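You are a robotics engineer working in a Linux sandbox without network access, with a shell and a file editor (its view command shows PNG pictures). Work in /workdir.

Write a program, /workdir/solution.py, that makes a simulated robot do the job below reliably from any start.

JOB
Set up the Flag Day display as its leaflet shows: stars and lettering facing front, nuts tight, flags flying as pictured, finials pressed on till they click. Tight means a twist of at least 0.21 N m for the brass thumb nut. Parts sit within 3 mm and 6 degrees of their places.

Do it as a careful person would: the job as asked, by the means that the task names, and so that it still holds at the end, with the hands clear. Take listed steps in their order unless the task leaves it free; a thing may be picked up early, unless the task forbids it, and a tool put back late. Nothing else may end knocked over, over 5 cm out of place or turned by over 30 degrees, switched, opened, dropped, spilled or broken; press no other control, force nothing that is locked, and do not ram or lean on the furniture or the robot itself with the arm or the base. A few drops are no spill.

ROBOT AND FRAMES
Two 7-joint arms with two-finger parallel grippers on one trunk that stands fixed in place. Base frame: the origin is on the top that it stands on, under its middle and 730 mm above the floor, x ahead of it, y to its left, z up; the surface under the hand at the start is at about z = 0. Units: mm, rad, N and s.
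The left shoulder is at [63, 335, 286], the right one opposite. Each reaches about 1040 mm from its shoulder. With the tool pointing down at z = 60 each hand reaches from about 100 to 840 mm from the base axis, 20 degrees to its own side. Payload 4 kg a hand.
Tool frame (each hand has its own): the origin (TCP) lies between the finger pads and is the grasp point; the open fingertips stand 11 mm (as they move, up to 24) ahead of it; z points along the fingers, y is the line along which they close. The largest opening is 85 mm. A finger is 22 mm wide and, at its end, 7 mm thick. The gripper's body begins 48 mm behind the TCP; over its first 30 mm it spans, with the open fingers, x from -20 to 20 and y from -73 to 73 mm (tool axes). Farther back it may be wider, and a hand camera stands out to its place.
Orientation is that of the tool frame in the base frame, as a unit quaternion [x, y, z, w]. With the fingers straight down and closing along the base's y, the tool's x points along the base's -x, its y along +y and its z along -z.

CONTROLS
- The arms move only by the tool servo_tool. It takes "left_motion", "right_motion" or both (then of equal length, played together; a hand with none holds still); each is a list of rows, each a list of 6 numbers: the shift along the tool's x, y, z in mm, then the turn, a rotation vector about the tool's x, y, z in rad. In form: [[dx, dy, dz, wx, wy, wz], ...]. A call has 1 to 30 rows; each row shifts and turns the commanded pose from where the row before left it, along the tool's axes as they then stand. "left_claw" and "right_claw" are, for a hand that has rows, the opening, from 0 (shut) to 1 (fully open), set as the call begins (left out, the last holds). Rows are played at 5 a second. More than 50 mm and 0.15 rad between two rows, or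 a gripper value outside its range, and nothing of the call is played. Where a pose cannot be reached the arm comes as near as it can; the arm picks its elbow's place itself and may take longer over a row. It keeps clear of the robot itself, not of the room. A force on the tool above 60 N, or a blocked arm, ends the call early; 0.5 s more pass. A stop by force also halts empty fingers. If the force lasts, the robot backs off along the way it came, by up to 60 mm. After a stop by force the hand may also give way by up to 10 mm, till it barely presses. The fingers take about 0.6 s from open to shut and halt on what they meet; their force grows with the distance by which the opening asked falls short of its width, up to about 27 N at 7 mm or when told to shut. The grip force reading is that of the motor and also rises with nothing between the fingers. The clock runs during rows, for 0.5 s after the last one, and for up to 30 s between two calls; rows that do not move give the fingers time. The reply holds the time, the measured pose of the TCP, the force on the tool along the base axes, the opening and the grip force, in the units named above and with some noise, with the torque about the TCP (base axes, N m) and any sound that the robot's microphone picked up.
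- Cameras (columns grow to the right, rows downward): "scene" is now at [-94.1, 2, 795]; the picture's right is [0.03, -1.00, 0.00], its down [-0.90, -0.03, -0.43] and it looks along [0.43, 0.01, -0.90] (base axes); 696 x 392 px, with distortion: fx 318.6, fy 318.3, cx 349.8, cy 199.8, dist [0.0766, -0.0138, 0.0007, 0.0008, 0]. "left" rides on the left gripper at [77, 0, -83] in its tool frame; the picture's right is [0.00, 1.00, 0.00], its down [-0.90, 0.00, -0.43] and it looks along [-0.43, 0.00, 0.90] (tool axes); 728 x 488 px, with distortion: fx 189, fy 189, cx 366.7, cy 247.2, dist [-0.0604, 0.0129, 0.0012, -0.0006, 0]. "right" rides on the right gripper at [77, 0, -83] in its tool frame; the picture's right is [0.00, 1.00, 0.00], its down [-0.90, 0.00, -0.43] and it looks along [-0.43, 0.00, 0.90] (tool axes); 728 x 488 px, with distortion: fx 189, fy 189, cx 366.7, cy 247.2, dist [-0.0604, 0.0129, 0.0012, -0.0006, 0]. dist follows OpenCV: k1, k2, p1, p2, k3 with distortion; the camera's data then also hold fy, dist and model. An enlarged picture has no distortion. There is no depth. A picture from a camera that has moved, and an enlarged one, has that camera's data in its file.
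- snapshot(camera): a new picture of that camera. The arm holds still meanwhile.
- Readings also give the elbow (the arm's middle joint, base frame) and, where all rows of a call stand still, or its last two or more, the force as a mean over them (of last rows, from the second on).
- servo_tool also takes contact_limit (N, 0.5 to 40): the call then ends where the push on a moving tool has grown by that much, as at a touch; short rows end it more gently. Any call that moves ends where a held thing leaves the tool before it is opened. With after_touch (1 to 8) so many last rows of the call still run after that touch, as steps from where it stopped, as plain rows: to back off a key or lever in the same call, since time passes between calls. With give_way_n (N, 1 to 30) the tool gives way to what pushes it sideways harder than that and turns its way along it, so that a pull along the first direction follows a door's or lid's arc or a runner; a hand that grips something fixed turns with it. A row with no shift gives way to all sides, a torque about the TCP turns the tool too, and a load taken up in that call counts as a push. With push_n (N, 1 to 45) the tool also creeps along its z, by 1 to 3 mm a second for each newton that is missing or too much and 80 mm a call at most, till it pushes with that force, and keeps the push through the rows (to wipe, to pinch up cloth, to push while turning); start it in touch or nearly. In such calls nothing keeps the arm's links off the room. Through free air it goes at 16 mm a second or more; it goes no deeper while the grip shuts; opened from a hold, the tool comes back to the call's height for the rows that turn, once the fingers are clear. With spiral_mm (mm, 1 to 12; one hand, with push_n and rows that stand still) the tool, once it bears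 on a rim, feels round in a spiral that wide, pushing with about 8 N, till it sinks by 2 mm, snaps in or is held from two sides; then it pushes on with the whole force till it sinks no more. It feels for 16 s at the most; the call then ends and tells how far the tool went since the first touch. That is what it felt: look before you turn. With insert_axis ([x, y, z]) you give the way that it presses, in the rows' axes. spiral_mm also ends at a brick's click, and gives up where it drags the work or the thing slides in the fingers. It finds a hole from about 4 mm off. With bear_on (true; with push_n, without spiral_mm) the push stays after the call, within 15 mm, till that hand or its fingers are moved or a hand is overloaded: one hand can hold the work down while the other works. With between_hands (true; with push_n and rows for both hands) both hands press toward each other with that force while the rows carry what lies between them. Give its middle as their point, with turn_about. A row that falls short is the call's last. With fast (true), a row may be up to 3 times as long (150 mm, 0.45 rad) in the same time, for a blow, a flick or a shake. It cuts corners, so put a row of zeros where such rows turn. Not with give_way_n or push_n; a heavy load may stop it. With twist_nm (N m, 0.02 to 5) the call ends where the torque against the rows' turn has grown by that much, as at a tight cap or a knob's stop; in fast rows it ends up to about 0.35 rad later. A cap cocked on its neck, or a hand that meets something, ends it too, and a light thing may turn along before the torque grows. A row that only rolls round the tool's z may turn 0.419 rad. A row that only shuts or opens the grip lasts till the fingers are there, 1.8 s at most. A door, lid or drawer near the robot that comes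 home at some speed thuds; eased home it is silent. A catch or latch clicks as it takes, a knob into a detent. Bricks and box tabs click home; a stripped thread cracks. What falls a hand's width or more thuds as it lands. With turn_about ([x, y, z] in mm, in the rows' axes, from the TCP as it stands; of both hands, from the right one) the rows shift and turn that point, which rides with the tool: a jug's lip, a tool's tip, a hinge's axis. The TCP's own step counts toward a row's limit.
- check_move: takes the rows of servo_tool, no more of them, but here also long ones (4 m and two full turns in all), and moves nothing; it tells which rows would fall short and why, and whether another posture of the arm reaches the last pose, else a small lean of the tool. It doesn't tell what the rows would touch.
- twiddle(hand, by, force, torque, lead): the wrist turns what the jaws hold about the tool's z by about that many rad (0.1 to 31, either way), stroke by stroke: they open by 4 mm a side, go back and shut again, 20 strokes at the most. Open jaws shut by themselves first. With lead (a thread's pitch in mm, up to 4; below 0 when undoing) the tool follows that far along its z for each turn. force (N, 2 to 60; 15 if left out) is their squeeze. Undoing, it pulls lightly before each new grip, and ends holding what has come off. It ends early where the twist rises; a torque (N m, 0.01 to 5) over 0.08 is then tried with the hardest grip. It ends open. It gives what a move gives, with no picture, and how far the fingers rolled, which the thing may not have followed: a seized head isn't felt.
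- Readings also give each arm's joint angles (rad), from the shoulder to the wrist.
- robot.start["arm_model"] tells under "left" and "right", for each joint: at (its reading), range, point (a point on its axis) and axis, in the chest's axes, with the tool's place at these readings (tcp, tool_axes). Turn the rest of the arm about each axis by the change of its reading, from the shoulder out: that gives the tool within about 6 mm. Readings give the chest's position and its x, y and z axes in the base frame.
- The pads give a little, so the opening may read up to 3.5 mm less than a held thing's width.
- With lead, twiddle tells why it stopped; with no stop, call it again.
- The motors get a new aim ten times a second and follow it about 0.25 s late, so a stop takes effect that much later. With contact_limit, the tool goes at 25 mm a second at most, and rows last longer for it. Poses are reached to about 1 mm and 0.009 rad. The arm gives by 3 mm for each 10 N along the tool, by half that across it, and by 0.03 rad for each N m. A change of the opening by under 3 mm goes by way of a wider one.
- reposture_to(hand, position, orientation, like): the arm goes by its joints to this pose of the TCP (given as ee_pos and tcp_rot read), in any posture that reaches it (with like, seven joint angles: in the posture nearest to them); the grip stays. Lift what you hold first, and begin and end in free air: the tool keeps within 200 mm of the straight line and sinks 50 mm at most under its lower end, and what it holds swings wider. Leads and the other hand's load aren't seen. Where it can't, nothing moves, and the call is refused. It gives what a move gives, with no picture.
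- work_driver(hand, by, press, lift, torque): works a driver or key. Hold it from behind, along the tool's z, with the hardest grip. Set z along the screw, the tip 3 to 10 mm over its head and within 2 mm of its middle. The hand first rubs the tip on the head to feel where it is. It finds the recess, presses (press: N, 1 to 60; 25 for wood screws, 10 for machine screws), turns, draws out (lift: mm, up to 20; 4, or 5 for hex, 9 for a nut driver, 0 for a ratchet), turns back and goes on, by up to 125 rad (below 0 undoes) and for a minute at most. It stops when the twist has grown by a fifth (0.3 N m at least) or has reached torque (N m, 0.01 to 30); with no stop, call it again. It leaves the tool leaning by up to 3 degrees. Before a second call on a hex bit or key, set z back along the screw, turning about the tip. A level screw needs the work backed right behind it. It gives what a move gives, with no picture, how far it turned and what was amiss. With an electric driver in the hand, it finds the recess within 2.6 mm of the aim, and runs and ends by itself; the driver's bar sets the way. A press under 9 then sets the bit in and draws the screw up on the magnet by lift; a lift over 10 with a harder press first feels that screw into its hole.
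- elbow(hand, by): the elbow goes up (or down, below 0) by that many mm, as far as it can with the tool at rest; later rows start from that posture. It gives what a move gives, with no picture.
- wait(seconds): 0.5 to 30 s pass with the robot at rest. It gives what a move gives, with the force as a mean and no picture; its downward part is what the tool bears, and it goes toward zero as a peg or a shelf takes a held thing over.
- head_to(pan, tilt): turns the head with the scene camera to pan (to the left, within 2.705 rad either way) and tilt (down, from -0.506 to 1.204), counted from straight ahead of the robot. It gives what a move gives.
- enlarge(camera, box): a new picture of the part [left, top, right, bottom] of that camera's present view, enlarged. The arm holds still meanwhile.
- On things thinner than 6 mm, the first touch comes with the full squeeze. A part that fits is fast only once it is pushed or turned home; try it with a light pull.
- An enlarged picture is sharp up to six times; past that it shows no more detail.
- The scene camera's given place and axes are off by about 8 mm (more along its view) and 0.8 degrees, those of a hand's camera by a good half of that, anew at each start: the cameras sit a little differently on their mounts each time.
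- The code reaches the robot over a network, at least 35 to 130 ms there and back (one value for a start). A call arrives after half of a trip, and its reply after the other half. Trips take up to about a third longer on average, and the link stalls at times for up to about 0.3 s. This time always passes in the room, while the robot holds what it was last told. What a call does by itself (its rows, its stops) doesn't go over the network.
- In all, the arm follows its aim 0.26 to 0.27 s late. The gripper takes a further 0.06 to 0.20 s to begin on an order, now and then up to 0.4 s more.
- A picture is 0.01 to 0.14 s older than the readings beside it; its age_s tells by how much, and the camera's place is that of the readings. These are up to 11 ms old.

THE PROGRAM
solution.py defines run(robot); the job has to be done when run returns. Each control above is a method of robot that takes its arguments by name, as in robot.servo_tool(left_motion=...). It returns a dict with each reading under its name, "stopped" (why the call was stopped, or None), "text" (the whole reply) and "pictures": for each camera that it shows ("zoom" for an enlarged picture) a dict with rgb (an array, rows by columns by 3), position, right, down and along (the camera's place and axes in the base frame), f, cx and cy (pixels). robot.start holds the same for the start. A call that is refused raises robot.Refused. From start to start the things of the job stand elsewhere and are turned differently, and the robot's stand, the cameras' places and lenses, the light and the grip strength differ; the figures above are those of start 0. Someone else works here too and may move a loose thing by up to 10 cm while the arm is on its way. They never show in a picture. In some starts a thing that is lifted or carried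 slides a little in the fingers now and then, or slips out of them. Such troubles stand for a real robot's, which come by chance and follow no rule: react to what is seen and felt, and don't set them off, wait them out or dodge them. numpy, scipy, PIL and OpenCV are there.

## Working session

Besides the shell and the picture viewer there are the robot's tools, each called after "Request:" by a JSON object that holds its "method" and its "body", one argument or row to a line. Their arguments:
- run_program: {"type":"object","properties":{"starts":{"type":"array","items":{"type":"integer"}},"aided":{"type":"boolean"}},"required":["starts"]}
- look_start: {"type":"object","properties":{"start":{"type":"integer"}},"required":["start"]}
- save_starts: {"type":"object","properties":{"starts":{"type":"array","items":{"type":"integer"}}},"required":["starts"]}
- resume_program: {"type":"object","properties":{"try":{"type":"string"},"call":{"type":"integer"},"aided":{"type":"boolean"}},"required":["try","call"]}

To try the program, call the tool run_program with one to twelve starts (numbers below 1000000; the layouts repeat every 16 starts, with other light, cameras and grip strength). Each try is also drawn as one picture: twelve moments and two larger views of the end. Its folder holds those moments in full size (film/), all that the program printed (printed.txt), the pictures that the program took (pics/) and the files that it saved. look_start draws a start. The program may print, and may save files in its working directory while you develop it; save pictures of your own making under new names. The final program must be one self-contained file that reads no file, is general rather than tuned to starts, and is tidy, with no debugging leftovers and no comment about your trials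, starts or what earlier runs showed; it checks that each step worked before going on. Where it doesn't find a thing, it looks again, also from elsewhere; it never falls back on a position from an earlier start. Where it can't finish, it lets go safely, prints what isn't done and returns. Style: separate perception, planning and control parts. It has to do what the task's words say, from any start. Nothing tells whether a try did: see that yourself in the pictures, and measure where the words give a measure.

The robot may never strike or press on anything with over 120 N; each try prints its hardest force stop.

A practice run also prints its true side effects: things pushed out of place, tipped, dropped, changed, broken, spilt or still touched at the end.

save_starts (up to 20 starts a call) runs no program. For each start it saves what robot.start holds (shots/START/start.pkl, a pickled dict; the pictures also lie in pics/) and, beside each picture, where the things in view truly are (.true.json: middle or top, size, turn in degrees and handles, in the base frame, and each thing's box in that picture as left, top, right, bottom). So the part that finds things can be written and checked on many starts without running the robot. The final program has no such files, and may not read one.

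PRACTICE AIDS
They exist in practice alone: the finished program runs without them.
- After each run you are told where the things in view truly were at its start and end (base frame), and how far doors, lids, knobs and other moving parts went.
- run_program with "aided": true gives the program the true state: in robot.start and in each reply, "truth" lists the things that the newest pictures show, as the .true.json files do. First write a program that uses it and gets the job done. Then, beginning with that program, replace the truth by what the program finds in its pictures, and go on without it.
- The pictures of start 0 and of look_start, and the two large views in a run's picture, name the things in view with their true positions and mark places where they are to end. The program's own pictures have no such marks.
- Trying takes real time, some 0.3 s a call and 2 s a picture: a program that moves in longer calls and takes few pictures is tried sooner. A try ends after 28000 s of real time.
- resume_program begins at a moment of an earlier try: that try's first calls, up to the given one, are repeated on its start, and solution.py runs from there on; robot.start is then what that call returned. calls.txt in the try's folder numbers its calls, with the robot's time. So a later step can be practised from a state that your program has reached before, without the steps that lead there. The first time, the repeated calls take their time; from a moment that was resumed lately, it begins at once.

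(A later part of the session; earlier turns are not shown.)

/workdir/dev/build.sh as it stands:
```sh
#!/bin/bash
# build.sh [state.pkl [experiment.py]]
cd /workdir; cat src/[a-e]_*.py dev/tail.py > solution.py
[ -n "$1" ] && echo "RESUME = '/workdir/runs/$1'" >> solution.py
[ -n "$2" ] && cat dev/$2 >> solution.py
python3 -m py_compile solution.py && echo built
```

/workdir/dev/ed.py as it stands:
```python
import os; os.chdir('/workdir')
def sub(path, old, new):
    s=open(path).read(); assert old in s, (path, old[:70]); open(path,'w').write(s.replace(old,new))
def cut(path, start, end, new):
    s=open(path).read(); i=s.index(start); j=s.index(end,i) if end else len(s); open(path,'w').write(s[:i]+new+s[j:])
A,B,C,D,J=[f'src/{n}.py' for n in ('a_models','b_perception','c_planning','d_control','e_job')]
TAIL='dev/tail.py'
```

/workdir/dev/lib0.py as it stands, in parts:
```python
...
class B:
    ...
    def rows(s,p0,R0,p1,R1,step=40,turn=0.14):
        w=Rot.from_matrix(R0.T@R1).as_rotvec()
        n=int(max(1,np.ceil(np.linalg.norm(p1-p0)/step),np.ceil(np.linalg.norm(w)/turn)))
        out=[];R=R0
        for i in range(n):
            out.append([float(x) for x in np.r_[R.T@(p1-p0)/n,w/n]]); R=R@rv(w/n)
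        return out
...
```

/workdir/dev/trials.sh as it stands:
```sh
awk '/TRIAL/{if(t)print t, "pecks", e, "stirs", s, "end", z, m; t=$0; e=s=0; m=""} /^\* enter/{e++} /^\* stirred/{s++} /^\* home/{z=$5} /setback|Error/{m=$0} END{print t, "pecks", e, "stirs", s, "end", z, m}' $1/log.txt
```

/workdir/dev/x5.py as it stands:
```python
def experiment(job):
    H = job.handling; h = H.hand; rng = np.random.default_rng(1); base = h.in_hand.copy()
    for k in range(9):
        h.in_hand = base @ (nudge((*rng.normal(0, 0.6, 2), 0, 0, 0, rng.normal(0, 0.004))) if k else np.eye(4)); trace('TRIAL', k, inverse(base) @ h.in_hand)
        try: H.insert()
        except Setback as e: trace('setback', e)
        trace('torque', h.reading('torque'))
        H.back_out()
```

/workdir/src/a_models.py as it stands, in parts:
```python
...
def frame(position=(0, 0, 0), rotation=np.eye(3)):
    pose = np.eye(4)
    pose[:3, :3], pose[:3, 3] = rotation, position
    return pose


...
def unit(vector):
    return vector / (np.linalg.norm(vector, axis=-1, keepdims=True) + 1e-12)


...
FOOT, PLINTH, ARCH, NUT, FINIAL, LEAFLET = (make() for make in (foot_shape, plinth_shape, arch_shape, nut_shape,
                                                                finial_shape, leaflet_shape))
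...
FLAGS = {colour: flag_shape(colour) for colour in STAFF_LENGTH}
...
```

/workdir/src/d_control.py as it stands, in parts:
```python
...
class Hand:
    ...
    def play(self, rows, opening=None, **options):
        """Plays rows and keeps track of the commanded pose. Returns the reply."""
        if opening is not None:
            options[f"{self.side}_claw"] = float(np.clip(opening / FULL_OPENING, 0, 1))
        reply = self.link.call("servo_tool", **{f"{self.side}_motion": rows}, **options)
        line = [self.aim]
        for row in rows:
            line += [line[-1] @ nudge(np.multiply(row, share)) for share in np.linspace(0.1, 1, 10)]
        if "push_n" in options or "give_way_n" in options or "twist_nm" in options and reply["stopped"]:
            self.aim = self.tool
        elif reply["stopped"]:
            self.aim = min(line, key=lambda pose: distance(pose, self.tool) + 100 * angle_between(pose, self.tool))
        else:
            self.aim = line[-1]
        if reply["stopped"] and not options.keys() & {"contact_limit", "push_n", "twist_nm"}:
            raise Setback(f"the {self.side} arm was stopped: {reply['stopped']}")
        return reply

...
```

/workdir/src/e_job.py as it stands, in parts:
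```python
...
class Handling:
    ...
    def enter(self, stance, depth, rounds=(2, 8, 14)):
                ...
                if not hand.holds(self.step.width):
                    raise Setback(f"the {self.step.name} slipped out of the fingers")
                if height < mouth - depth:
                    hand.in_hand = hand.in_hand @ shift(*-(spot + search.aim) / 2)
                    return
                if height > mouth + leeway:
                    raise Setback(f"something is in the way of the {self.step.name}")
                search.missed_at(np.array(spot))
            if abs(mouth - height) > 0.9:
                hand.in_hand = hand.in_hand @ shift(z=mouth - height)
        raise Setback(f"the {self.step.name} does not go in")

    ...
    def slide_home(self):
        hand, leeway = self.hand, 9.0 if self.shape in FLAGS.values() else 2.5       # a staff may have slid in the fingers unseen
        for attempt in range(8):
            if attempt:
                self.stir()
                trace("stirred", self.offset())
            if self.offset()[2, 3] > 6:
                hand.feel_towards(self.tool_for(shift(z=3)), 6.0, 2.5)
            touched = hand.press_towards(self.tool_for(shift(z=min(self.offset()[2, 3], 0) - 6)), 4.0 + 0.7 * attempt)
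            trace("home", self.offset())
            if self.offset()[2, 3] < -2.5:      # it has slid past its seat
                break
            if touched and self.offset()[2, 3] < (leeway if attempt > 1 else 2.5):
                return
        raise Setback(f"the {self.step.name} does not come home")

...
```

```bash
cd /workdir; awk '/TRIAL/{t=$3} t==3||t==6||t==7' runs/044*/log.txt | awk '/^[0-9]+ /{l=$0; sub(/.* p\[/,"p[",l); sub(/ w5.*/,"",l); n=$1} /^\* (home|stirred|enter|TRIAL|torque)/{print n, $0, l}' | cut -c1-140
```

```text
 * TRIAL 3 <-0.32 0.35 0.00 | -0.00 0.00 0.08> 
85 * enter [0.0, 0.0] <0.57 0.05 27.40 | 0.00 0.06 0.01> p[255.2 19.8 66.1] F[-0.1 -0.4 -1.1]
87 * home <-0.45 0.05 14.12 | 0.02 0.71 0.01> p[255.2 20.3 52.8] F[0.5 0.1 1.7]
88 * stirred <-0.35 -0.06 13.90 | -0.16 0.22 0.00> p[255.3 20.4 52.6] F[0.6 2.5 5.2]
90 * home <-0.24 0.14 13.10 | -0.16 0.22 0.17> p[255.5 20.3 51.8] F[0.5 0.7 -0.1]
91 * stirred <-0.05 -0.26 13.40 | 0.00 0.22 0.01> p[255.2 20.3 52.1] F[0.6 0.1 -0.8]
93 * home <-0.05 -0.26 13.30 | 0.00 0.22 0.01> p[255.2 20.3 52.0] F[-0.3 0.1 0.5]
94 * stirred <-0.15 -0.00 14.70 | 0.16 0.05 -0.16> p[255.3 20.5 53.4] F[1.8 1.4 -3.4]
96 * home <-0.28 -0.03 13.60 | 0.08 0.14 -0.16> p[255.3 20.6 52.3] F[-0.2 0.5 0.5]
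97 * stirred <-0.04 0.01 14.80 | 0.32 -0.11 -0.07> p[255.2 20.6 53.5] F[2.0 2.3 -1.1]
99 * home <-0.07 -0.19 13.70 | 0.33 0.21 -0.07> p[255.0 20.5 52.4] F[0.9 0.1 0.1]
100 * stirred <0.23 -0.43 15.10 | 0.16 -0.27 -0.07> p[255.1 20.4 53.8] F[1.0 2.7 -1.3]
102 * home <0.11 -0.43 13.70 | 0.16 0.05 -0.07> p[255.1 20.4 52.4] F[1.0 1.0 0.3]
103 * stirred <0.54 -0.52 14.50 | 0.24 -0.03 -0.16> p[255.3 20.3 53.2] F[0.8 1.5 -1.5]
105 * home <1.10 -0.74 -0.71 | 0.23 -0.51 -0.16> p[255.1 19.9 38.0] F[-0.1 -0.1 4.6]
105 * torque [0.17, -0.02, 0.05] p[255.1 19.9 38.0] F[-0.1 -0.1 4.6]
106 * TRIAL 6 <0.36 0.02 0.00 | 0.00 0.00 -0.07> p[255.9 20.5 94.7] F[-0.2 0.4 -1.1]
134 * enter [0.0, 0.0] <1.61 -0.40 31.00 | 0.23 -0.68 -0.23> p[255.0 19.7 69.7] F[1.1 0.4 -0.6]
135 * enter [-0.81, 0.2] <0.96 -0.84 32.80 | 0.31 -0.60 0.10> p[254.5 20.3 71.5] F[0.1 -0.2 0.1]
140 * enter [0.0, 0.0] <1.09 -0.41 33.18 | 0.16 -0.76 0.01> p[254.9 20.0 68.5] F[0.7 0.5 -1.7]
141 * enter [-0.74, 0.2] <0.69 -0.49 33.38 | 0.16 -0.76 0.01> p[254.8 20.4 68.7] F[0.7 -0.1 -0.9]
142 * enter [-1.04, 0.57] <0.35 0.83 27.68 | 0.16 -0.76 0.01> p[256.1 20.8 63.0] F[0.0 -0.1 -1.1]
144 * home <0.92 -0.91 2.58 | 0.08 -0.68 0.01> p[255.1 20.5 37.9] F[-1.0 0.4 0.1]
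145 * stirred <1.50 -0.69 2.48 | -0.08 -0.51 0.01> p[255.1 20.0 37.8] F[1.9 -1.0 5.7]
146 * home <1.53 -0.61 2.58 | 0.16 -0.60 0.01> p[255.1 20.0 37.9] F[0.9 1.1 0.9]
147 * stirred <1.54 -0.98 2.68 | 0.16 -0.60 0.01> p[255.0 20.3 38.0] F[2.8 -0.2 -0.3]
148 * home <1.64 -0.99 2.58 | 0.16 -0.60 0.01> p[255.0 20.2 37.9] F[0.3 -0.2 1.4]
149 * stirred <1.78 -1.08 2.68 | 0.16 -0.60 0.01> p[255.0 20.0 38.0] F[1.2 0.9 -0.3]
150 * home <1.88 -1.09 2.58 | 0.16 -0.60 0.01> p[255.0 19.9 37.9] F[0.0 0.3 0.8]
151 * stirred <1.51 -1.07 3.08 | 0.49 -0.44 0.01> p[254.9 20.3 38.4] F[2.3 1.7 -0.7]
152 * home <1.72 -1.03 2.58 | 0.33 -0.44 0.01> p[255.0 20.1 37.9] F[0.4 1.1 0.5]
153 * stirred <2.31 -1.21 2.88 | 0.56 -0.69 0.01> p[254.9 19.9 38.2] F[3.4 1.3 -0.2]
154 * home <2.29 -1.18 2.78 | 0.32 -0.60 0.01> p[255.0 19.9 38.1] F[0.9 0.8 0.9]
155 * stirred <2.17 -1.34 3.78 | 0.64 -0.77 0.01> p[255.0 20.3 39.1] F[1.4 0.8 -1.2]
156 * home <1.82 -1.38 2.79 | 0.16 -0.60 0.01> p[255.1 20.6 38.1] F[0.9 0.8 -0.4]
157 * stirred <1.62 -1.66 2.88 | 0.41 -0.52 0.01> p[255.0 21.0 38.2] F[1.7 0.8 -0.9]
158 * home <2.02 -1.73 2.78 | 0.24 -0.52 0.01> p[255.0 20.6 38.1] F[0.7 0.5 0.9]
158 * torque [0.01, 0.1, 0.01] p[255.0 20.6 38.1] F[0.7 0.5 0.9]
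159 * TRIAL 7 <-0.47 -0.15 0.00 | -0.00 0.00 0.00> p[254.2 21.1 91.6] F[-0.1 0.2 -1.0]
161 * enter [0.0, 0.0] <1.91 -2.14 35.28 | 0.47 -0.92 -0.20> p[253.3 18.3 74.0] F[0.2 -0.4 -1.4]
162 * enter [-0.96, 1.07] <0.90 -0.92 33.88 | 0.38 -1.00 -0.04> p[254.5 19.4 72.6] F[1.1 0.9 -0.9]
167 * enter [0.0, 0.0] <1.57 -0.26 27.28 | 0.52 -0.72 -0.08> p[254.7 19.7 64.4] F[3.1 1.0 -2.3]
169 * home <0.80 0.17 26.67 | 0.52 -0.72 0.00> p[255.0 19.7 63.8] F[0.6 -0.4 0.3]
170 * stirred <0.77 0.05 26.67 | 0.68 -0.72 -0.08> p[255.0 19.6 63.8] F[2.5 2.6 2.0]
172 * home <0.74 0.02 26.67 | 0.60 -0.64 -0.08> p[255.0 19.6 63.8] F[0.2 0.9 0.9]
173 * stirred <0.54 -0.43 27.57 | 0.61 -0.47 -0.08> p[254.6 20.0 64.7] F[3.5 0.2 -0.5]
175 * home <0.60 -0.29 26.97 | 0.44 -0.63 -0.08> p[254.8 20.0 64.1] F[1.4 1.5 -0.5]
176 * stirred <0.32 -0.80 27.37 | 0.44 -0.63 -0.08> p[254.7 20.7 64.5] F[3.2 1.8 -0.7]
178 * home <0.84 -0.75 26.67 | 0.37 -0.39 -0.08> p[254.8 20.1 63.8] F[-0.2 0.3 -0.5]
179 * stirred <1.07 -0.83 27.77 | 0.28 -0.79 -0.08> p[254.7 20.1 64.9] F[3.7 0.8 -0.8]
181 * home <1.53 -0.50 26.77 | 0.44 -0.63 -0.08> p[255.0 19.6 63.9] F[1.4 0.5 -0.3]
182 * stirred <0.85 -1.13 27.67 | 0.60 -0.96 -0.08> p[254.7 20.5 64.8] F[2.5 -0.5 -0.8]
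184 * home <1.35 -1.11 26.47 | 0.44 -0.63 -0.08> p[254.8 19.9 63.6] F[1.4 1.2 1.3]
185 * stirred <1.04 -1.79 27.77 | 0.52 -0.55 -0.08> p[254.5 20.5 64.9] F[2.5 -1.1 0.2]
187 * home <1.23 -1.62 26.87 | 0.45 -0.47 -0.08> p[254.7 20.3 64.0] F[0.5 -0.8 2.0]
188 * stirred <1.28 -1.78 27.87 | 0.45 -0.47 -0.08> p[254.7 20.0 65.0] F[3.3 1.6 -0.4]
190 * home <1.38 -1.74 26.67 | 0.28 -0.47 -0.08> p[254.8 19.9 63.8] F[0.7 -0.5 0.3]
190 * torque [0.05, 0.02, 0.08] p[254.8 19.9 63.8] F[0.7 -0.5 0.3]
```

```bash
cd /workdir/dev; python3 - <<'E'
from ed import *
sub(D,'''        line = [self.aim]
        for row in rows:''','''        backwards = -unit(np.array(rows[0][:3]))        # a stop also undoes the pressing that went before the call
        line = [self.aim @ frame(length * backwards) for length in np.linspace(8, 0, 81)]
        for row in rows:''')
sub(J,'''            if abs(mouth - height) > 0.9:
''','''            if abs(mouth - height) > 0.9 and self.shape not in (PLINTH, ARCH):      # these two rock on their studs
''')
sub(J,"9.0 if self.shape in FLAGS.values() else 2.5 ","9.0 if self.shape in FLAGS.values() else 4.0 ")
E
./build.sh 041_start134/state_62.pkl x5.py
```

```text
built
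```

Request:
{"method": "resume_program", "body": {
  "try": "041_start134",
  "call": 62
}}

```text
start 134: the program ran to its end; ended at 520 s after 136 calls; force stops 0; side effects: fan plinth is still touched; picture: runs/045_start134/film.png
truly, at the start (base frame, mm): cast iron foot middle [244.0, 20.0, 27.0], turned -87.0 degrees; red plinth middle [279.0, 251.0, 6.0], turned 9.0 degrees; starred arch middle [323.0, 366.0, 32.0], turned -176.0 degrees; red-staffed tin flag middle [146.0, -273.0, 84.0], turned -77.0 degrees; blue-staffed tin flag middle [255.0, -247.0, 91.0], turned -77.0 degrees; white-staffed tin flag middle [364.0, -222.0, 99.0], turned -77.0 degrees; blue-staffed tin flag middle [310.0, -234.0, 91.0], turned -77.0 degrees; red-staffed tin flag middle [201.0, -260.0, 84.0], turned -77.0 degrees; flag day plaque middle [410.0, 62.0, 26.0], turned -95.0 degrees; gilt finial middle [115.0, 218.0, 17.0], turned -176.0 degrees; gilt finial middle [71.0, 38.0, 17.0], turned 95.0 degrees; gilt finial middle [145.0, 53.0, 17.0], turned -178.0 degrees; gilt finial middle [143.0, 7.0, 17.0], turned 89.0 degrees; gilt finial middle [150.0, -74.0, 17.0], turned -179.0 degrees; brass thumb nut middle [377.0, 156.0, 7.0], turned 169.0 degrees; brass thumb nut middle [351.0, 40.0, 7.0], turned -176.0 degrees
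truly, at the end (base frame, mm): cast iron foot middle [244.0, 20.0, 27.0], turned -87.0 degrees; red plinth middle [255.0, 20.0, 83.0], turned 93.0 degrees; starred arch middle [323.0, 366.0, 32.0], turned -176.0 degrees; red-staffed tin flag middle [146.0, -273.0, 84.0], turned -77.0 degrees; blue-staffed tin flag middle [255.0, -247.0, 91.0], turned -77.0 degrees; white-staffed tin flag middle [364.0, -222.0, 99.0], turned -77.0 degrees; blue-staffed tin flag middle [310.0, -234.0, 91.0], turned -77.0 degrees; red-staffed tin flag middle [201.0, -260.0, 84.0], turned -77.0 degrees; flag day plaque middle [410.0, 62.0, 26.0], turned -95.0 degrees; gilt finial middle [115.0, 218.0, 17.0], turned -176.0 degrees; gilt finial middle [71.0, 38.0, 17.0], turned 95.0 degrees; gilt finial middle [145.0, 53.0, 17.0], turned -178.0 degrees; gilt finial middle [143.0, 7.0, 17.0], turned 89.0 degrees; gilt finial middle [150.0, -74.0, 17.0], turned -179.0 degrees; brass thumb nut middle [377.0, 156.0, 7.0], turned 169.0 degrees; brass thumb nut middle [351.0, 40.0, 7.0], turned -176.0 degrees
```

```bash
cd /workdir; bash dev/trials.sh runs/045*; awk '/^[0-9]+ /{l=$0; sub(/.* p\[/,"p[",l); sub(/ w5.*/,"",l); n=$1} /^\* (home|stirred|TRIAL)/{print n, $0, l}' runs/045*/log.txt | cut -c1-120 | head -50
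```

```text
* TRIAL 0 <0.00 0.00 0.00 | 0.00 0.00 0.00> pecks 1 stirs 7 end 11.10 * setback the plinth does not come home
* TRIAL 1 <0.21 0.49 0.00 | -0.00 0.00 0.08> pecks 3 stirs 7 end 21.92 * setback the plinth does not come home
* TRIAL 2 <-0.78 0.54 0.00 | -0.00 0.00 0.10> pecks 3 stirs 3 end -0.88 
* TRIAL 3 <-0.32 0.35 0.00 | -0.00 0.00 0.08> pecks 2 stirs 1 end -1.20 
* TRIAL 4 <0.18 0.02 0.00 | -0.00 0.00 0.13> pecks 1 stirs 0 end -0.50 
* TRIAL 5 <-0.44 -0.10 0.00 | 0.00 0.00 -0.11> pecks 1 stirs 0 end -1.20 
* TRIAL 6 <0.36 0.02 0.00 | 0.00 0.00 -0.07> pecks 1 stirs 1 end -1.10 
* TRIAL 7 <-0.47 -0.15 0.00 | -0.00 0.00 0.00> pecks 1 stirs 2 end -1.20 
* TRIAL 8 <-0.17 0.78 0.00 | -0.00 0.00 0.23> pecks 3 stirs 3 end -1.18 
 * TRIAL 0 <0.00 0.00 0.00 | 0.00 0.00 0.00> 
66 * home <-0.40 0.55 14.30 | 0.00 0.22 0.23> p[255.8 20.7 53.0] F[0.6 -0.5 0.9]
67 * stirred <-0.48 -0.02 13.90 | 0.00 0.22 -0.09> p[255.4 20.6 52.6] F[0.3 -0.2 4.9]
69 * home <-0.49 -0.12 13.50 | 0.00 0.22 -0.01> p[255.3 20.6 52.2] F[-0.9 0.2 0.9]
70 * stirred <-0.36 0.11 13.50 | 0.16 0.05 -0.09> p[255.2 20.6 52.2] F[2.1 0.5 4.2]
72 * home <-0.36 0.05 13.40 | 0.00 0.06 -0.09> p[255.2 20.6 52.1] F[1.4 -0.4 0.7]
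73 * stirred <-0.50 -0.37 13.40 | 0.00 0.06 -0.09> p[255.2 20.6 52.1] F[1.0 2.5 2.8]
75 * home <-0.44 -0.37 13.40 | -0.00 -0.10 -0.09> p[255.2 20.6 52.1] F[-0.2 0.5 0.7]
76 * stirred <-0.29 -0.31 13.40 | -0.00 -0.10 -0.09> p[255.2 20.6 52.1] F[1.0 3.1 2.2]
78 * home <-0.29 -0.31 13.40 | -0.00 -0.10 -0.09> p[255.2 20.6 52.1] F[0.1 0.5 1.2]
79 * stirred <-0.20 -0.39 13.20 | 0.16 0.05 -0.09> p[255.1 20.6 51.9] F[2.4 -0.5 5.1]
81 * home <-0.14 -0.35 13.30 | -0.00 -0.10 -0.09> p[255.2 20.6 52.0] F[0.6 0.5 0.4]
82 * stirred <-0.03 -0.55 13.20 | 0.24 -0.03 -0.09> p[255.1 20.6 51.9] F[2.1 0.6 4.1]
84 * home <0.03 -0.55 13.30 | 0.24 -0.19 -0.09> p[255.1 20.6 52.0] F[3.2 1.8 -0.3]
85 * stirred <0.68 -1.56 12.40 | -0.09 -0.35 -0.17> p[255.2 20.5 51.1] F[-0.8 0.5 1.9]
87 * home <0.55 -1.30 11.10 | 0.07 -0.51 -0.17> p[255.4 20.7 49.8] F[1.1 0.8 -2.3]
88 * TRIAL 1 <0.21 0.49 0.00 | -0.00 0.00 0.08> p[255.4 21.1 95.3] F[-0.3 -0.3 -1.0]
98 * home <0.70 -0.24 22.03 | 0.11 0.28 -0.05> p[255.1 20.2 60.7] F[0.7 -0.2 2.0]
99 * stirred <0.68 -0.18 21.93 | 0.04 0.21 -0.21> p[255.4 20.2 60.6] F[-0.2 2.6 5.5]
101 * home <0.64 -0.25 22.03 | 0.12 0.29 -0.13> p[255.3 20.2 60.7] F[0.3 2.1 -1.5]
102 * stirred <1.37 -0.38 21.93 | 0.12 0.29 -0.13> p[255.3 20.1 60.6] F[1.9 1.5 4.7]
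104 * home <1.36 -0.58 21.93 | 0.11 0.28 -0.05> p[255.1 20.1 60.6] F[0.7 1.5 1.3]
105 * stirred <1.80 -0.61 21.92 | 0.12 0.29 -0.13> p[255.3 20.1 60.6] F[-0.1 0.2 4.7]
107 * home <1.80 -0.71 21.92 | 0.12 0.29 -0.13> p[255.2 20.1 60.6] F[0.4 0.4 0.1]
108 * stirred <1.91 -0.94 21.92 | 0.12 0.29 -0.13> p[255.1 20.1 60.6] F[1.6 0.7 5.1]
110 * home <1.91 -0.99 21.92 | -0.05 0.29 -0.05> p[255.1 20.1 60.6] F[1.4 0.9 0.5]
111 * stirred <2.16 -1.29 21.93 | -0.20 0.29 -0.22> p[255.3 20.1 60.6] F[0.2 -0.1 5.3]
113 * home <2.16 -1.29 21.93 | -0.20 0.29 -0.22> p[255.3 20.1 60.6] F[0.9 0.4 1.1]
114 * stirred <2.29 -1.11 21.92 | -0.04 0.29 -0.22> p[255.7 20.1 60.6] F[1.5 -0.3 4.0]
116 * home <2.28 -1.37 21.93 | -0.20 0.29 -0.22> p[255.5 20.1 60.6] F[0.3 1.6 -0.7]
117 * stirred <2.75 -1.42 21.82 | -0.04 0.29 -0.22> p[255.5 20.1 60.5] F[-0.2 1.0 6.8]
119 * home <2.72 -1.55 21.92 | -0.12 0.37 -0.22> p[255.4 20.1 60.6] F[-0.6 2.5 0.2]
120 * TRIAL 2 <-0.78 0.54 0.00 | -0.00 0.00 0.10> p[255.4 19.9 94.9] F[-0.3 -0.1 -0.3]
130 * home <-0.15 0.40 13.22 | 0.05 -0.26 -0.02> p[255.4 20.8 51.9] F[0.4 0.1 0.5]
131 * stirred <-0.09 0.22 13.12 | -0.11 -0.10 -0.18> p[255.4 20.7 51.8] F[0.2 2.7 1.9]
133 * home <-0.09 0.22 13.12 | -0.11 -0.10 -0.18> p[255.4 20.7 51.8] F[0.4 2.1 -1.0]
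134 * stirred <0.59 0.13 12.82 | 0.05 -0.26 -0.18> p[255.4 20.7 51.5] F[0.6 1.6 5.5]
136 * home <0.70 -0.01 11.82 | -0.03 -0.02 -0.02> p[255.3 20.5 50.5] F[-0.7 1.2 -1.4]
137 * stirred <1.06 0.04 11.42 | 0.14 -0.02 -0.02> p[255.1 20.5 50.1] F[0.3 -0.8 0.0]
139 * home <1.49 0.11 -0.88 | 0.15 0.46 -0.01> p[255.2 19.9 37.8] F[1.2 0.3 1.3]
140 * TRIAL 3 <-0.32 0.35 0.00 | -0.00 0.00 0.08> p[254.7 20.9 95.0] F[-0.4 0.4 -1.4]
145 * home <0.23 0.23 21.20 | 0.16 0.05 -0.10> p[255.0 20.2 59.9] F[0.9 -0.1 -0.4]
146 * stirred <0.79 0.03 19.30 | 0.16 0.05 -0.10> p[255.1 19.6 58.0] F[0.3 0.9 -1.3]
148 * home <0.81 0.43 -1.20 | 0.16 0.05 -0.02> p[255.5 19.6 37.5] F[0.1 0.4 0.2]
149 * TRIAL 4 <0.18 0.02 0.00 | -0.00 0.00 0.13> p[255.2 19.8 95.5] F[-0.4 -0.2 -0.1]
153 * home <0.60 0.19 -0.50 | 0.16 0.05 -0.06> p[255.2 19.6 38.2] F[0.0 1.5 -1.4]
154 * TRIAL 5 <-0.44 -0.10 0.00 | 0.00 0.00 -0.11> p[255.0 20.0 95.8] F[0.5 -0.9 -1.0]
158 * home <0.14 -0.22 -1.20 | 0.16 0.06 -0.29> p[255.1 19.7 37.5] F[0.9 0.9 0.5]
159 * TRIAL 6 <0.36 0.02 0.00 | 0.00 0.00 -0.07> p[256.0 20.0 95.0] F[-0.7 1.0 -0.8]
163 * home <-0.39 0.10 21.20 | 0.25 0.13 -0.25> p[254.9 21.2 59.9] F[1.3 0.3 -1.6]
```

```bash
cd /workdir; wc -l src/*.py; ls runs | tail -5; cat dev/build.sh; cat dev/x5.py; cat dev/trials.sh
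```

```text
   373 src/a_models.py
   644 src/b_perception.py
   592 src/c_planning.py
   230 src/d_control.py
   782 src/e_job.py
  2621 total
041_start136
042_start128
043_start132
044_start134
045_start134
#!/bin/bash
# build.sh [state.pkl [experiment.py]]
cd /workdir; cat src/[a-e]_*.py dev/tail.py > solution.py
[ -n "$1" ] && echo "RESUME = '/workdir/runs/$1'" >> solution.py
[ -n "$2" ] && cat dev/$2 >> solution.py
python3 -m py_compile solution.py && echo built
def experiment(job):
    H = job.handling; h = H.hand; rng = np.random.default_rng(1); base = h.in_hand.copy()
    for k in range(9):
        h.in_hand = base @ (nudge((*rng.normal(0, 0.6, 2), 0, 0, 0, rng.normal(0, 0.004))) if k else np.eye(4)); trace('TRIAL', k, inverse(base) @ h.in_hand)
        try: H.insert()
        except Setback as e: trace('setback', e)
        trace('torque', h.reading('torque'))
        H.back_out()
awk '/TRIAL/{if(t)print t, "pecks", e, "stirs", s, "end", z, m; t=$0; e=s=0; m=""} /^\* enter/{e++} /^\* stirred/{s++} /^\* home/{z=$5} /setback|Error/{m=$0} END{print t, "pecks", e, "stirs", s, "end", z, m}' $1/log.txt
```

```bash
cd /workdir; cat src/d_control.py
```

```text
# ======================================================================================
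# Control
# ======================================================================================

STILL = [0.0] * 6


class Link:
    """Calls the robot and keeps its newest readings."""

    def __init__(self, robot):
        self.robot, self.readings = robot, dict(robot.start)
        self.clicks = 0

    def call(self, control, **arguments):
        try:
            reply = getattr(self.robot, control)(**arguments)
        except self.robot.Refused as refusal:
            raise Refusal(f"{control} was refused: {refusal}") from refusal
        self.readings.update(reply)
        self.clicks += any(sound in str(reply.get("heard")) for sound in ("snap", "click"))
        return reply


def stated_pose(picture):
    return from_axes(picture["position"], (picture["right"], picture["down"], picture["along"]))


class Camera:
    def __init__(self, link, name):
        self.link, self.name = link, name
        self.first = link.readings["pictures"][name]
        self.wood = None

    def take(self, pose, points):
        """A picture, enlarged so that it just holds the points if any are given; pose is where the camera is."""
        if points is None:
            return self.link.call("snapshot", camera=self.name)["pictures"][self.name]
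        local = carry(inverse(pose), points)
        rays = np.c_[np.clip(local[:, :2] / np.maximum(local[:, 2:], 1.0), -2, 2), np.ones(len(local))]
        lens = np.array([[self.first["f"], 0, self.first["cx"]], [0, self.first["fy"], self.first["cy"]], [0, 0, 1]])
        pixels = cv2.projectPoints(rays, np.zeros(3), np.zeros(3), lens, np.asarray(self.first["dist"], float))[0][:, 0]
        size = np.array(self.first["rgb"].shape[1::-1])
        low, high = np.clip(pixels.min(axis=0), 0, size), np.clip(pixels.max(axis=0), 0, size)
        span = size * np.clip(((high - low) / size).max(), 1 / 6, 1)
        corner = np.clip((low + high - span) / 2, 0, size - span)
        return self.link.call("enlarge", camera=self.name, box=[int(n) for n in (*corner, *(corner + span))])["pictures"]["zoom"]

    def view(self, picture, pose):
        view = View(picture, pose)
        if self.wood is None:
            self.wood = wood_colour(view)
        view.wood = self.wood
        return view


class Head:
    def __init__(self, link):
        self.link, self.camera = link, Camera(link, "scene")

    def look(self, pan):
        self.link.call("head_to", pan=float(pan), tilt=1.05)
        picture = self.camera.take(None, None)
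        return self.camera.view(picture, stated_pose(picture))


def rows_through(poses):
    """Rows of servo_tool that lead from the first pose through the others."""
    steps = [inverse(a) @ b for a, b in zip(poses, poses[1:])]
    return [[float(value) for value in (*step[:3, 3], *rotation_vector(step))] for step in steps]


def rows_between(start, goal, pace):
    """Rows for the straight way between two poses, at most pace mm each."""
    count = int(np.ceil(max(distance(start, goal) / pace, angle_between(start, goal) / 0.12, 1e-3)))
    return rows_through([blend(start, goal, share) for share in np.linspace(0, 1, count + 1)])


def rolling_rows(angle, sink=0.0, pace=0.41):
    """Rows that roll the tool about its z while it goes along it."""
    count = max(1, int(np.ceil(abs(angle) / pace)))
    return [[0.0, 0.0, float(sink / count), 0.0, 0.0, float(angle / count)]] * count


class Hand:
    """One arm with its gripper and its camera."""

    def __init__(self, link, side):
        self.link, self.side, self.camera = link, side, Camera(link, side)
        self.arm = Arm(side, link.readings["arm_model"][side], from_axes(link.readings["chest position"], link.readings["chest axes"]))
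        self.stated_mount = inverse(self.arm.forward(self.posture[None])[0][0]) @ stated_pose(self.camera.first)
        self.mount, self.calibrated = self.stated_mount, False
        self.aim = self.tool                        # the commanded pose, which rows are counted from
        self.load, self.in_hand = None, None        # the shape that is held, and its pose in the tool frame

    def reading(self, name):
        return np.array(self.link.readings[f"{self.side}_{name}"], float)

    @property
    def tool(self):
        return frame(self.reading("ee_pos"), Rotation.from_quat(self.reading("tcp_rot")).as_matrix())

    @property
    def posture(self):
        return self.reading("joint angles")

    @property
    def opening(self):
        return float(self.reading("gripper_width"))

    @property
    def held(self):
        return self.tool @ self.in_hand

    @property
    def pads(self):
        return carry(self.tool, (fingertip(self.opening) - 8) * Z)

    def bulk(self):
        return carried_bulk(self.load, self.in_hand, self.opening) if self.load else hand_balls(self.opening)

    def load_boxes(self):
        return [box.moved(self.held) for box in self.load.boxes] if self.load else []

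    def rightmost(self):
        """The least y of the arm and its hand."""
        centres, radii = self.arm.link_balls(self.posture[None])
        bulk = self.bulk()
        return min((centres[0, :, 1] - radii).min(), (carry(self.tool, bulk[:, :3])[:, 1] - bulk[:, 3]).min())

    def look(self, points=None, screens=()):
        """A view of the points. The picture's axes tell the tool's turn more finely than its reading does."""
        picture = self.camera.take(self.tool @ self.mount, points)
        tool = frame(self.reading("ee_pos"), (stated_pose(picture) @ inverse(self.stated_mount))[:3, :3])
        view = self.camera.view(picture, tool @ self.mount)
        view.tool, view.screens = tool, [box.moved(tool) for box in hand_boxes(self.opening)] + list(screens)
        return view

    def sees(self, points, across):
        """Whether the camera has the points in a near and free view that is not edge-on to the plane with that normal."""
        camera = self.tool @ self.mount
        local = carry(inverse(camera), points)
        inside = (np.abs(local[:, :2]) < local[:, 2:] * (1.3, 0.9)).all() and local[:, 2].max() < 380
        hidden = any(box.moved(self.tool).hides(camera[:3, 3], points).any() for box in hand_boxes(self.opening))
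        return inside and not hidden and abs(unit(camera[:3, 3] - points.mean(axis=0)) @ across) > 0.4

    def play(self, rows, opening=None, **options):
        """Plays rows and keeps track of the commanded pose. Returns the reply."""
        if opening is not None:
            options[f"{self.side}_claw"] = float(np.clip(opening / FULL_OPENING, 0, 1))
        reply = self.link.call("servo_tool", **{f"{self.side}_motion": rows}, **options)
        backwards = -unit(np.array(rows[0][:3]))        # a stop also undoes the pressing that went before the call
        line = [self.aim @ frame(length * backwards) for length in np.linspace(8, 0, 81)]
        for row in rows:
            line += [line[-1] @ nudge(np.multiply(row, share)) for share in np.linspace(0.1, 1, 10)]
        if "push_n" in options or "give_way_n" in options or "twist_nm" in options and reply["stopped"]:
            self.aim = self.tool
        elif reply["stopped"]:
            self.aim = min(line, key=lambda pose: distance(pose, self.tool) + 100 * angle_between(pose, self.tool))
        else:
            self.aim = line[-1]
        if reply["stopped"] and not options.keys() & {"contact_limit", "push_n", "twist_nm"}:
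            raise Setback(f"the {self.side} arm was stopped: {reply['stopped']}")
        return reply

    def follow(self, poses, pace=30.0):
        """Goes straight from one of the poses to the next."""
        rows = [row for start, goal in zip([self.aim, *poses], poses) for row in rows_between(start, goal, pace)] + [STILL]
        for first in range(0, len(rows), 30):
            self.play(rows[first:first + 30])
        if distance(self.tool, poses[-1]) > 12 or angle_between(self.tool, poses[-1]) > 0.15:
            self.aim = self.tool
            raise Setback(f"the {self.side} arm fell short of its goal")

    def glide(self, goal, pace=30.0):
        self.follow([goal], pace)

    def feel_towards(self, goal, force, pace=5.0, **options):
        """Goes straight towards the pose till it is there or meets that force. Returns the reply."""
        rows = rows_between(self.aim, goal, max(pace, distance(self.aim, goal) / 28))
        return self.play(rows + [STILL], contact_limit=force, **options)

    def press_towards(self, goal, force):
        """Creeps towards the pose till that force is met. Returns whether something held the tool back."""
        return bool(self.feel_towards(goal, force, 0.8)["stopped"]) or distance(self.tool, self.aim) > 2.5

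    def move_by(self, way, pace=12.0):
        self.glide(frame(way) @ self.aim, pace)

    def swing(self, posture, splits=3):
        """Goes by the joints to the posture; where that is refused, in shorter pieces, and by rows at last.
        Rows leave the elbow to the arm, so they are kept to a short piece."""
        tool = self.arm.forward(posture[None])[0][0]
        try:
            reply = self.link.call("reposture_to", hand=self.side, position=tool[:3, 3].tolist(), like=posture.tolist(),
                                   orientation=Rotation.from_matrix(tool[:3, :3]).as_quat().tolist())
        except Refusal:
            if not splits:
                return self.follow(self.arm.forward(np.linspace(self.posture, posture, 4)[1:])[0], 40.0)
            self.swing((self.posture + posture) / 2, splits - 1)
            return self.swing(posture, splits - 1)
        self.aim = tool
        if reply["stopped"] or distance(self.tool, tool) > 12:
            self.aim = self.tool
            raise Setback(f"the {self.side} arm did not get across: {reply['stopped']}")

    def travel(self, goal, posture, boxes):
        """Takes the tool, with what it holds, around the boxes to the pose."""
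        if np.abs(posture - self.posture).max() < 0.12 and distance(self.tool, goal) < 25:
            return self.glide(goal)
        route = plan_route(self.arm, self.tool, self.posture, goal, posture, self.bulk(), boxes)
        out = self.arm.forward(route[:1])[0][0]
        if distance(self.tool, out) > 5:
            self.glide(out)
        for stop in route[1:]:
            self.swing(stop)
        if distance(self.aim, goal) > 2:
            self.glide(goal)

    def set_fingers(self, opening):
        if abs(opening - self.opening) > 1.5:
            self.play([STILL] * 2, opening)

    def squeeze(self):
        self.play([STILL] * 3, 0.0)

    def holds(self, width):
        return width - 4.5 < self.opening < width + 2.5
```

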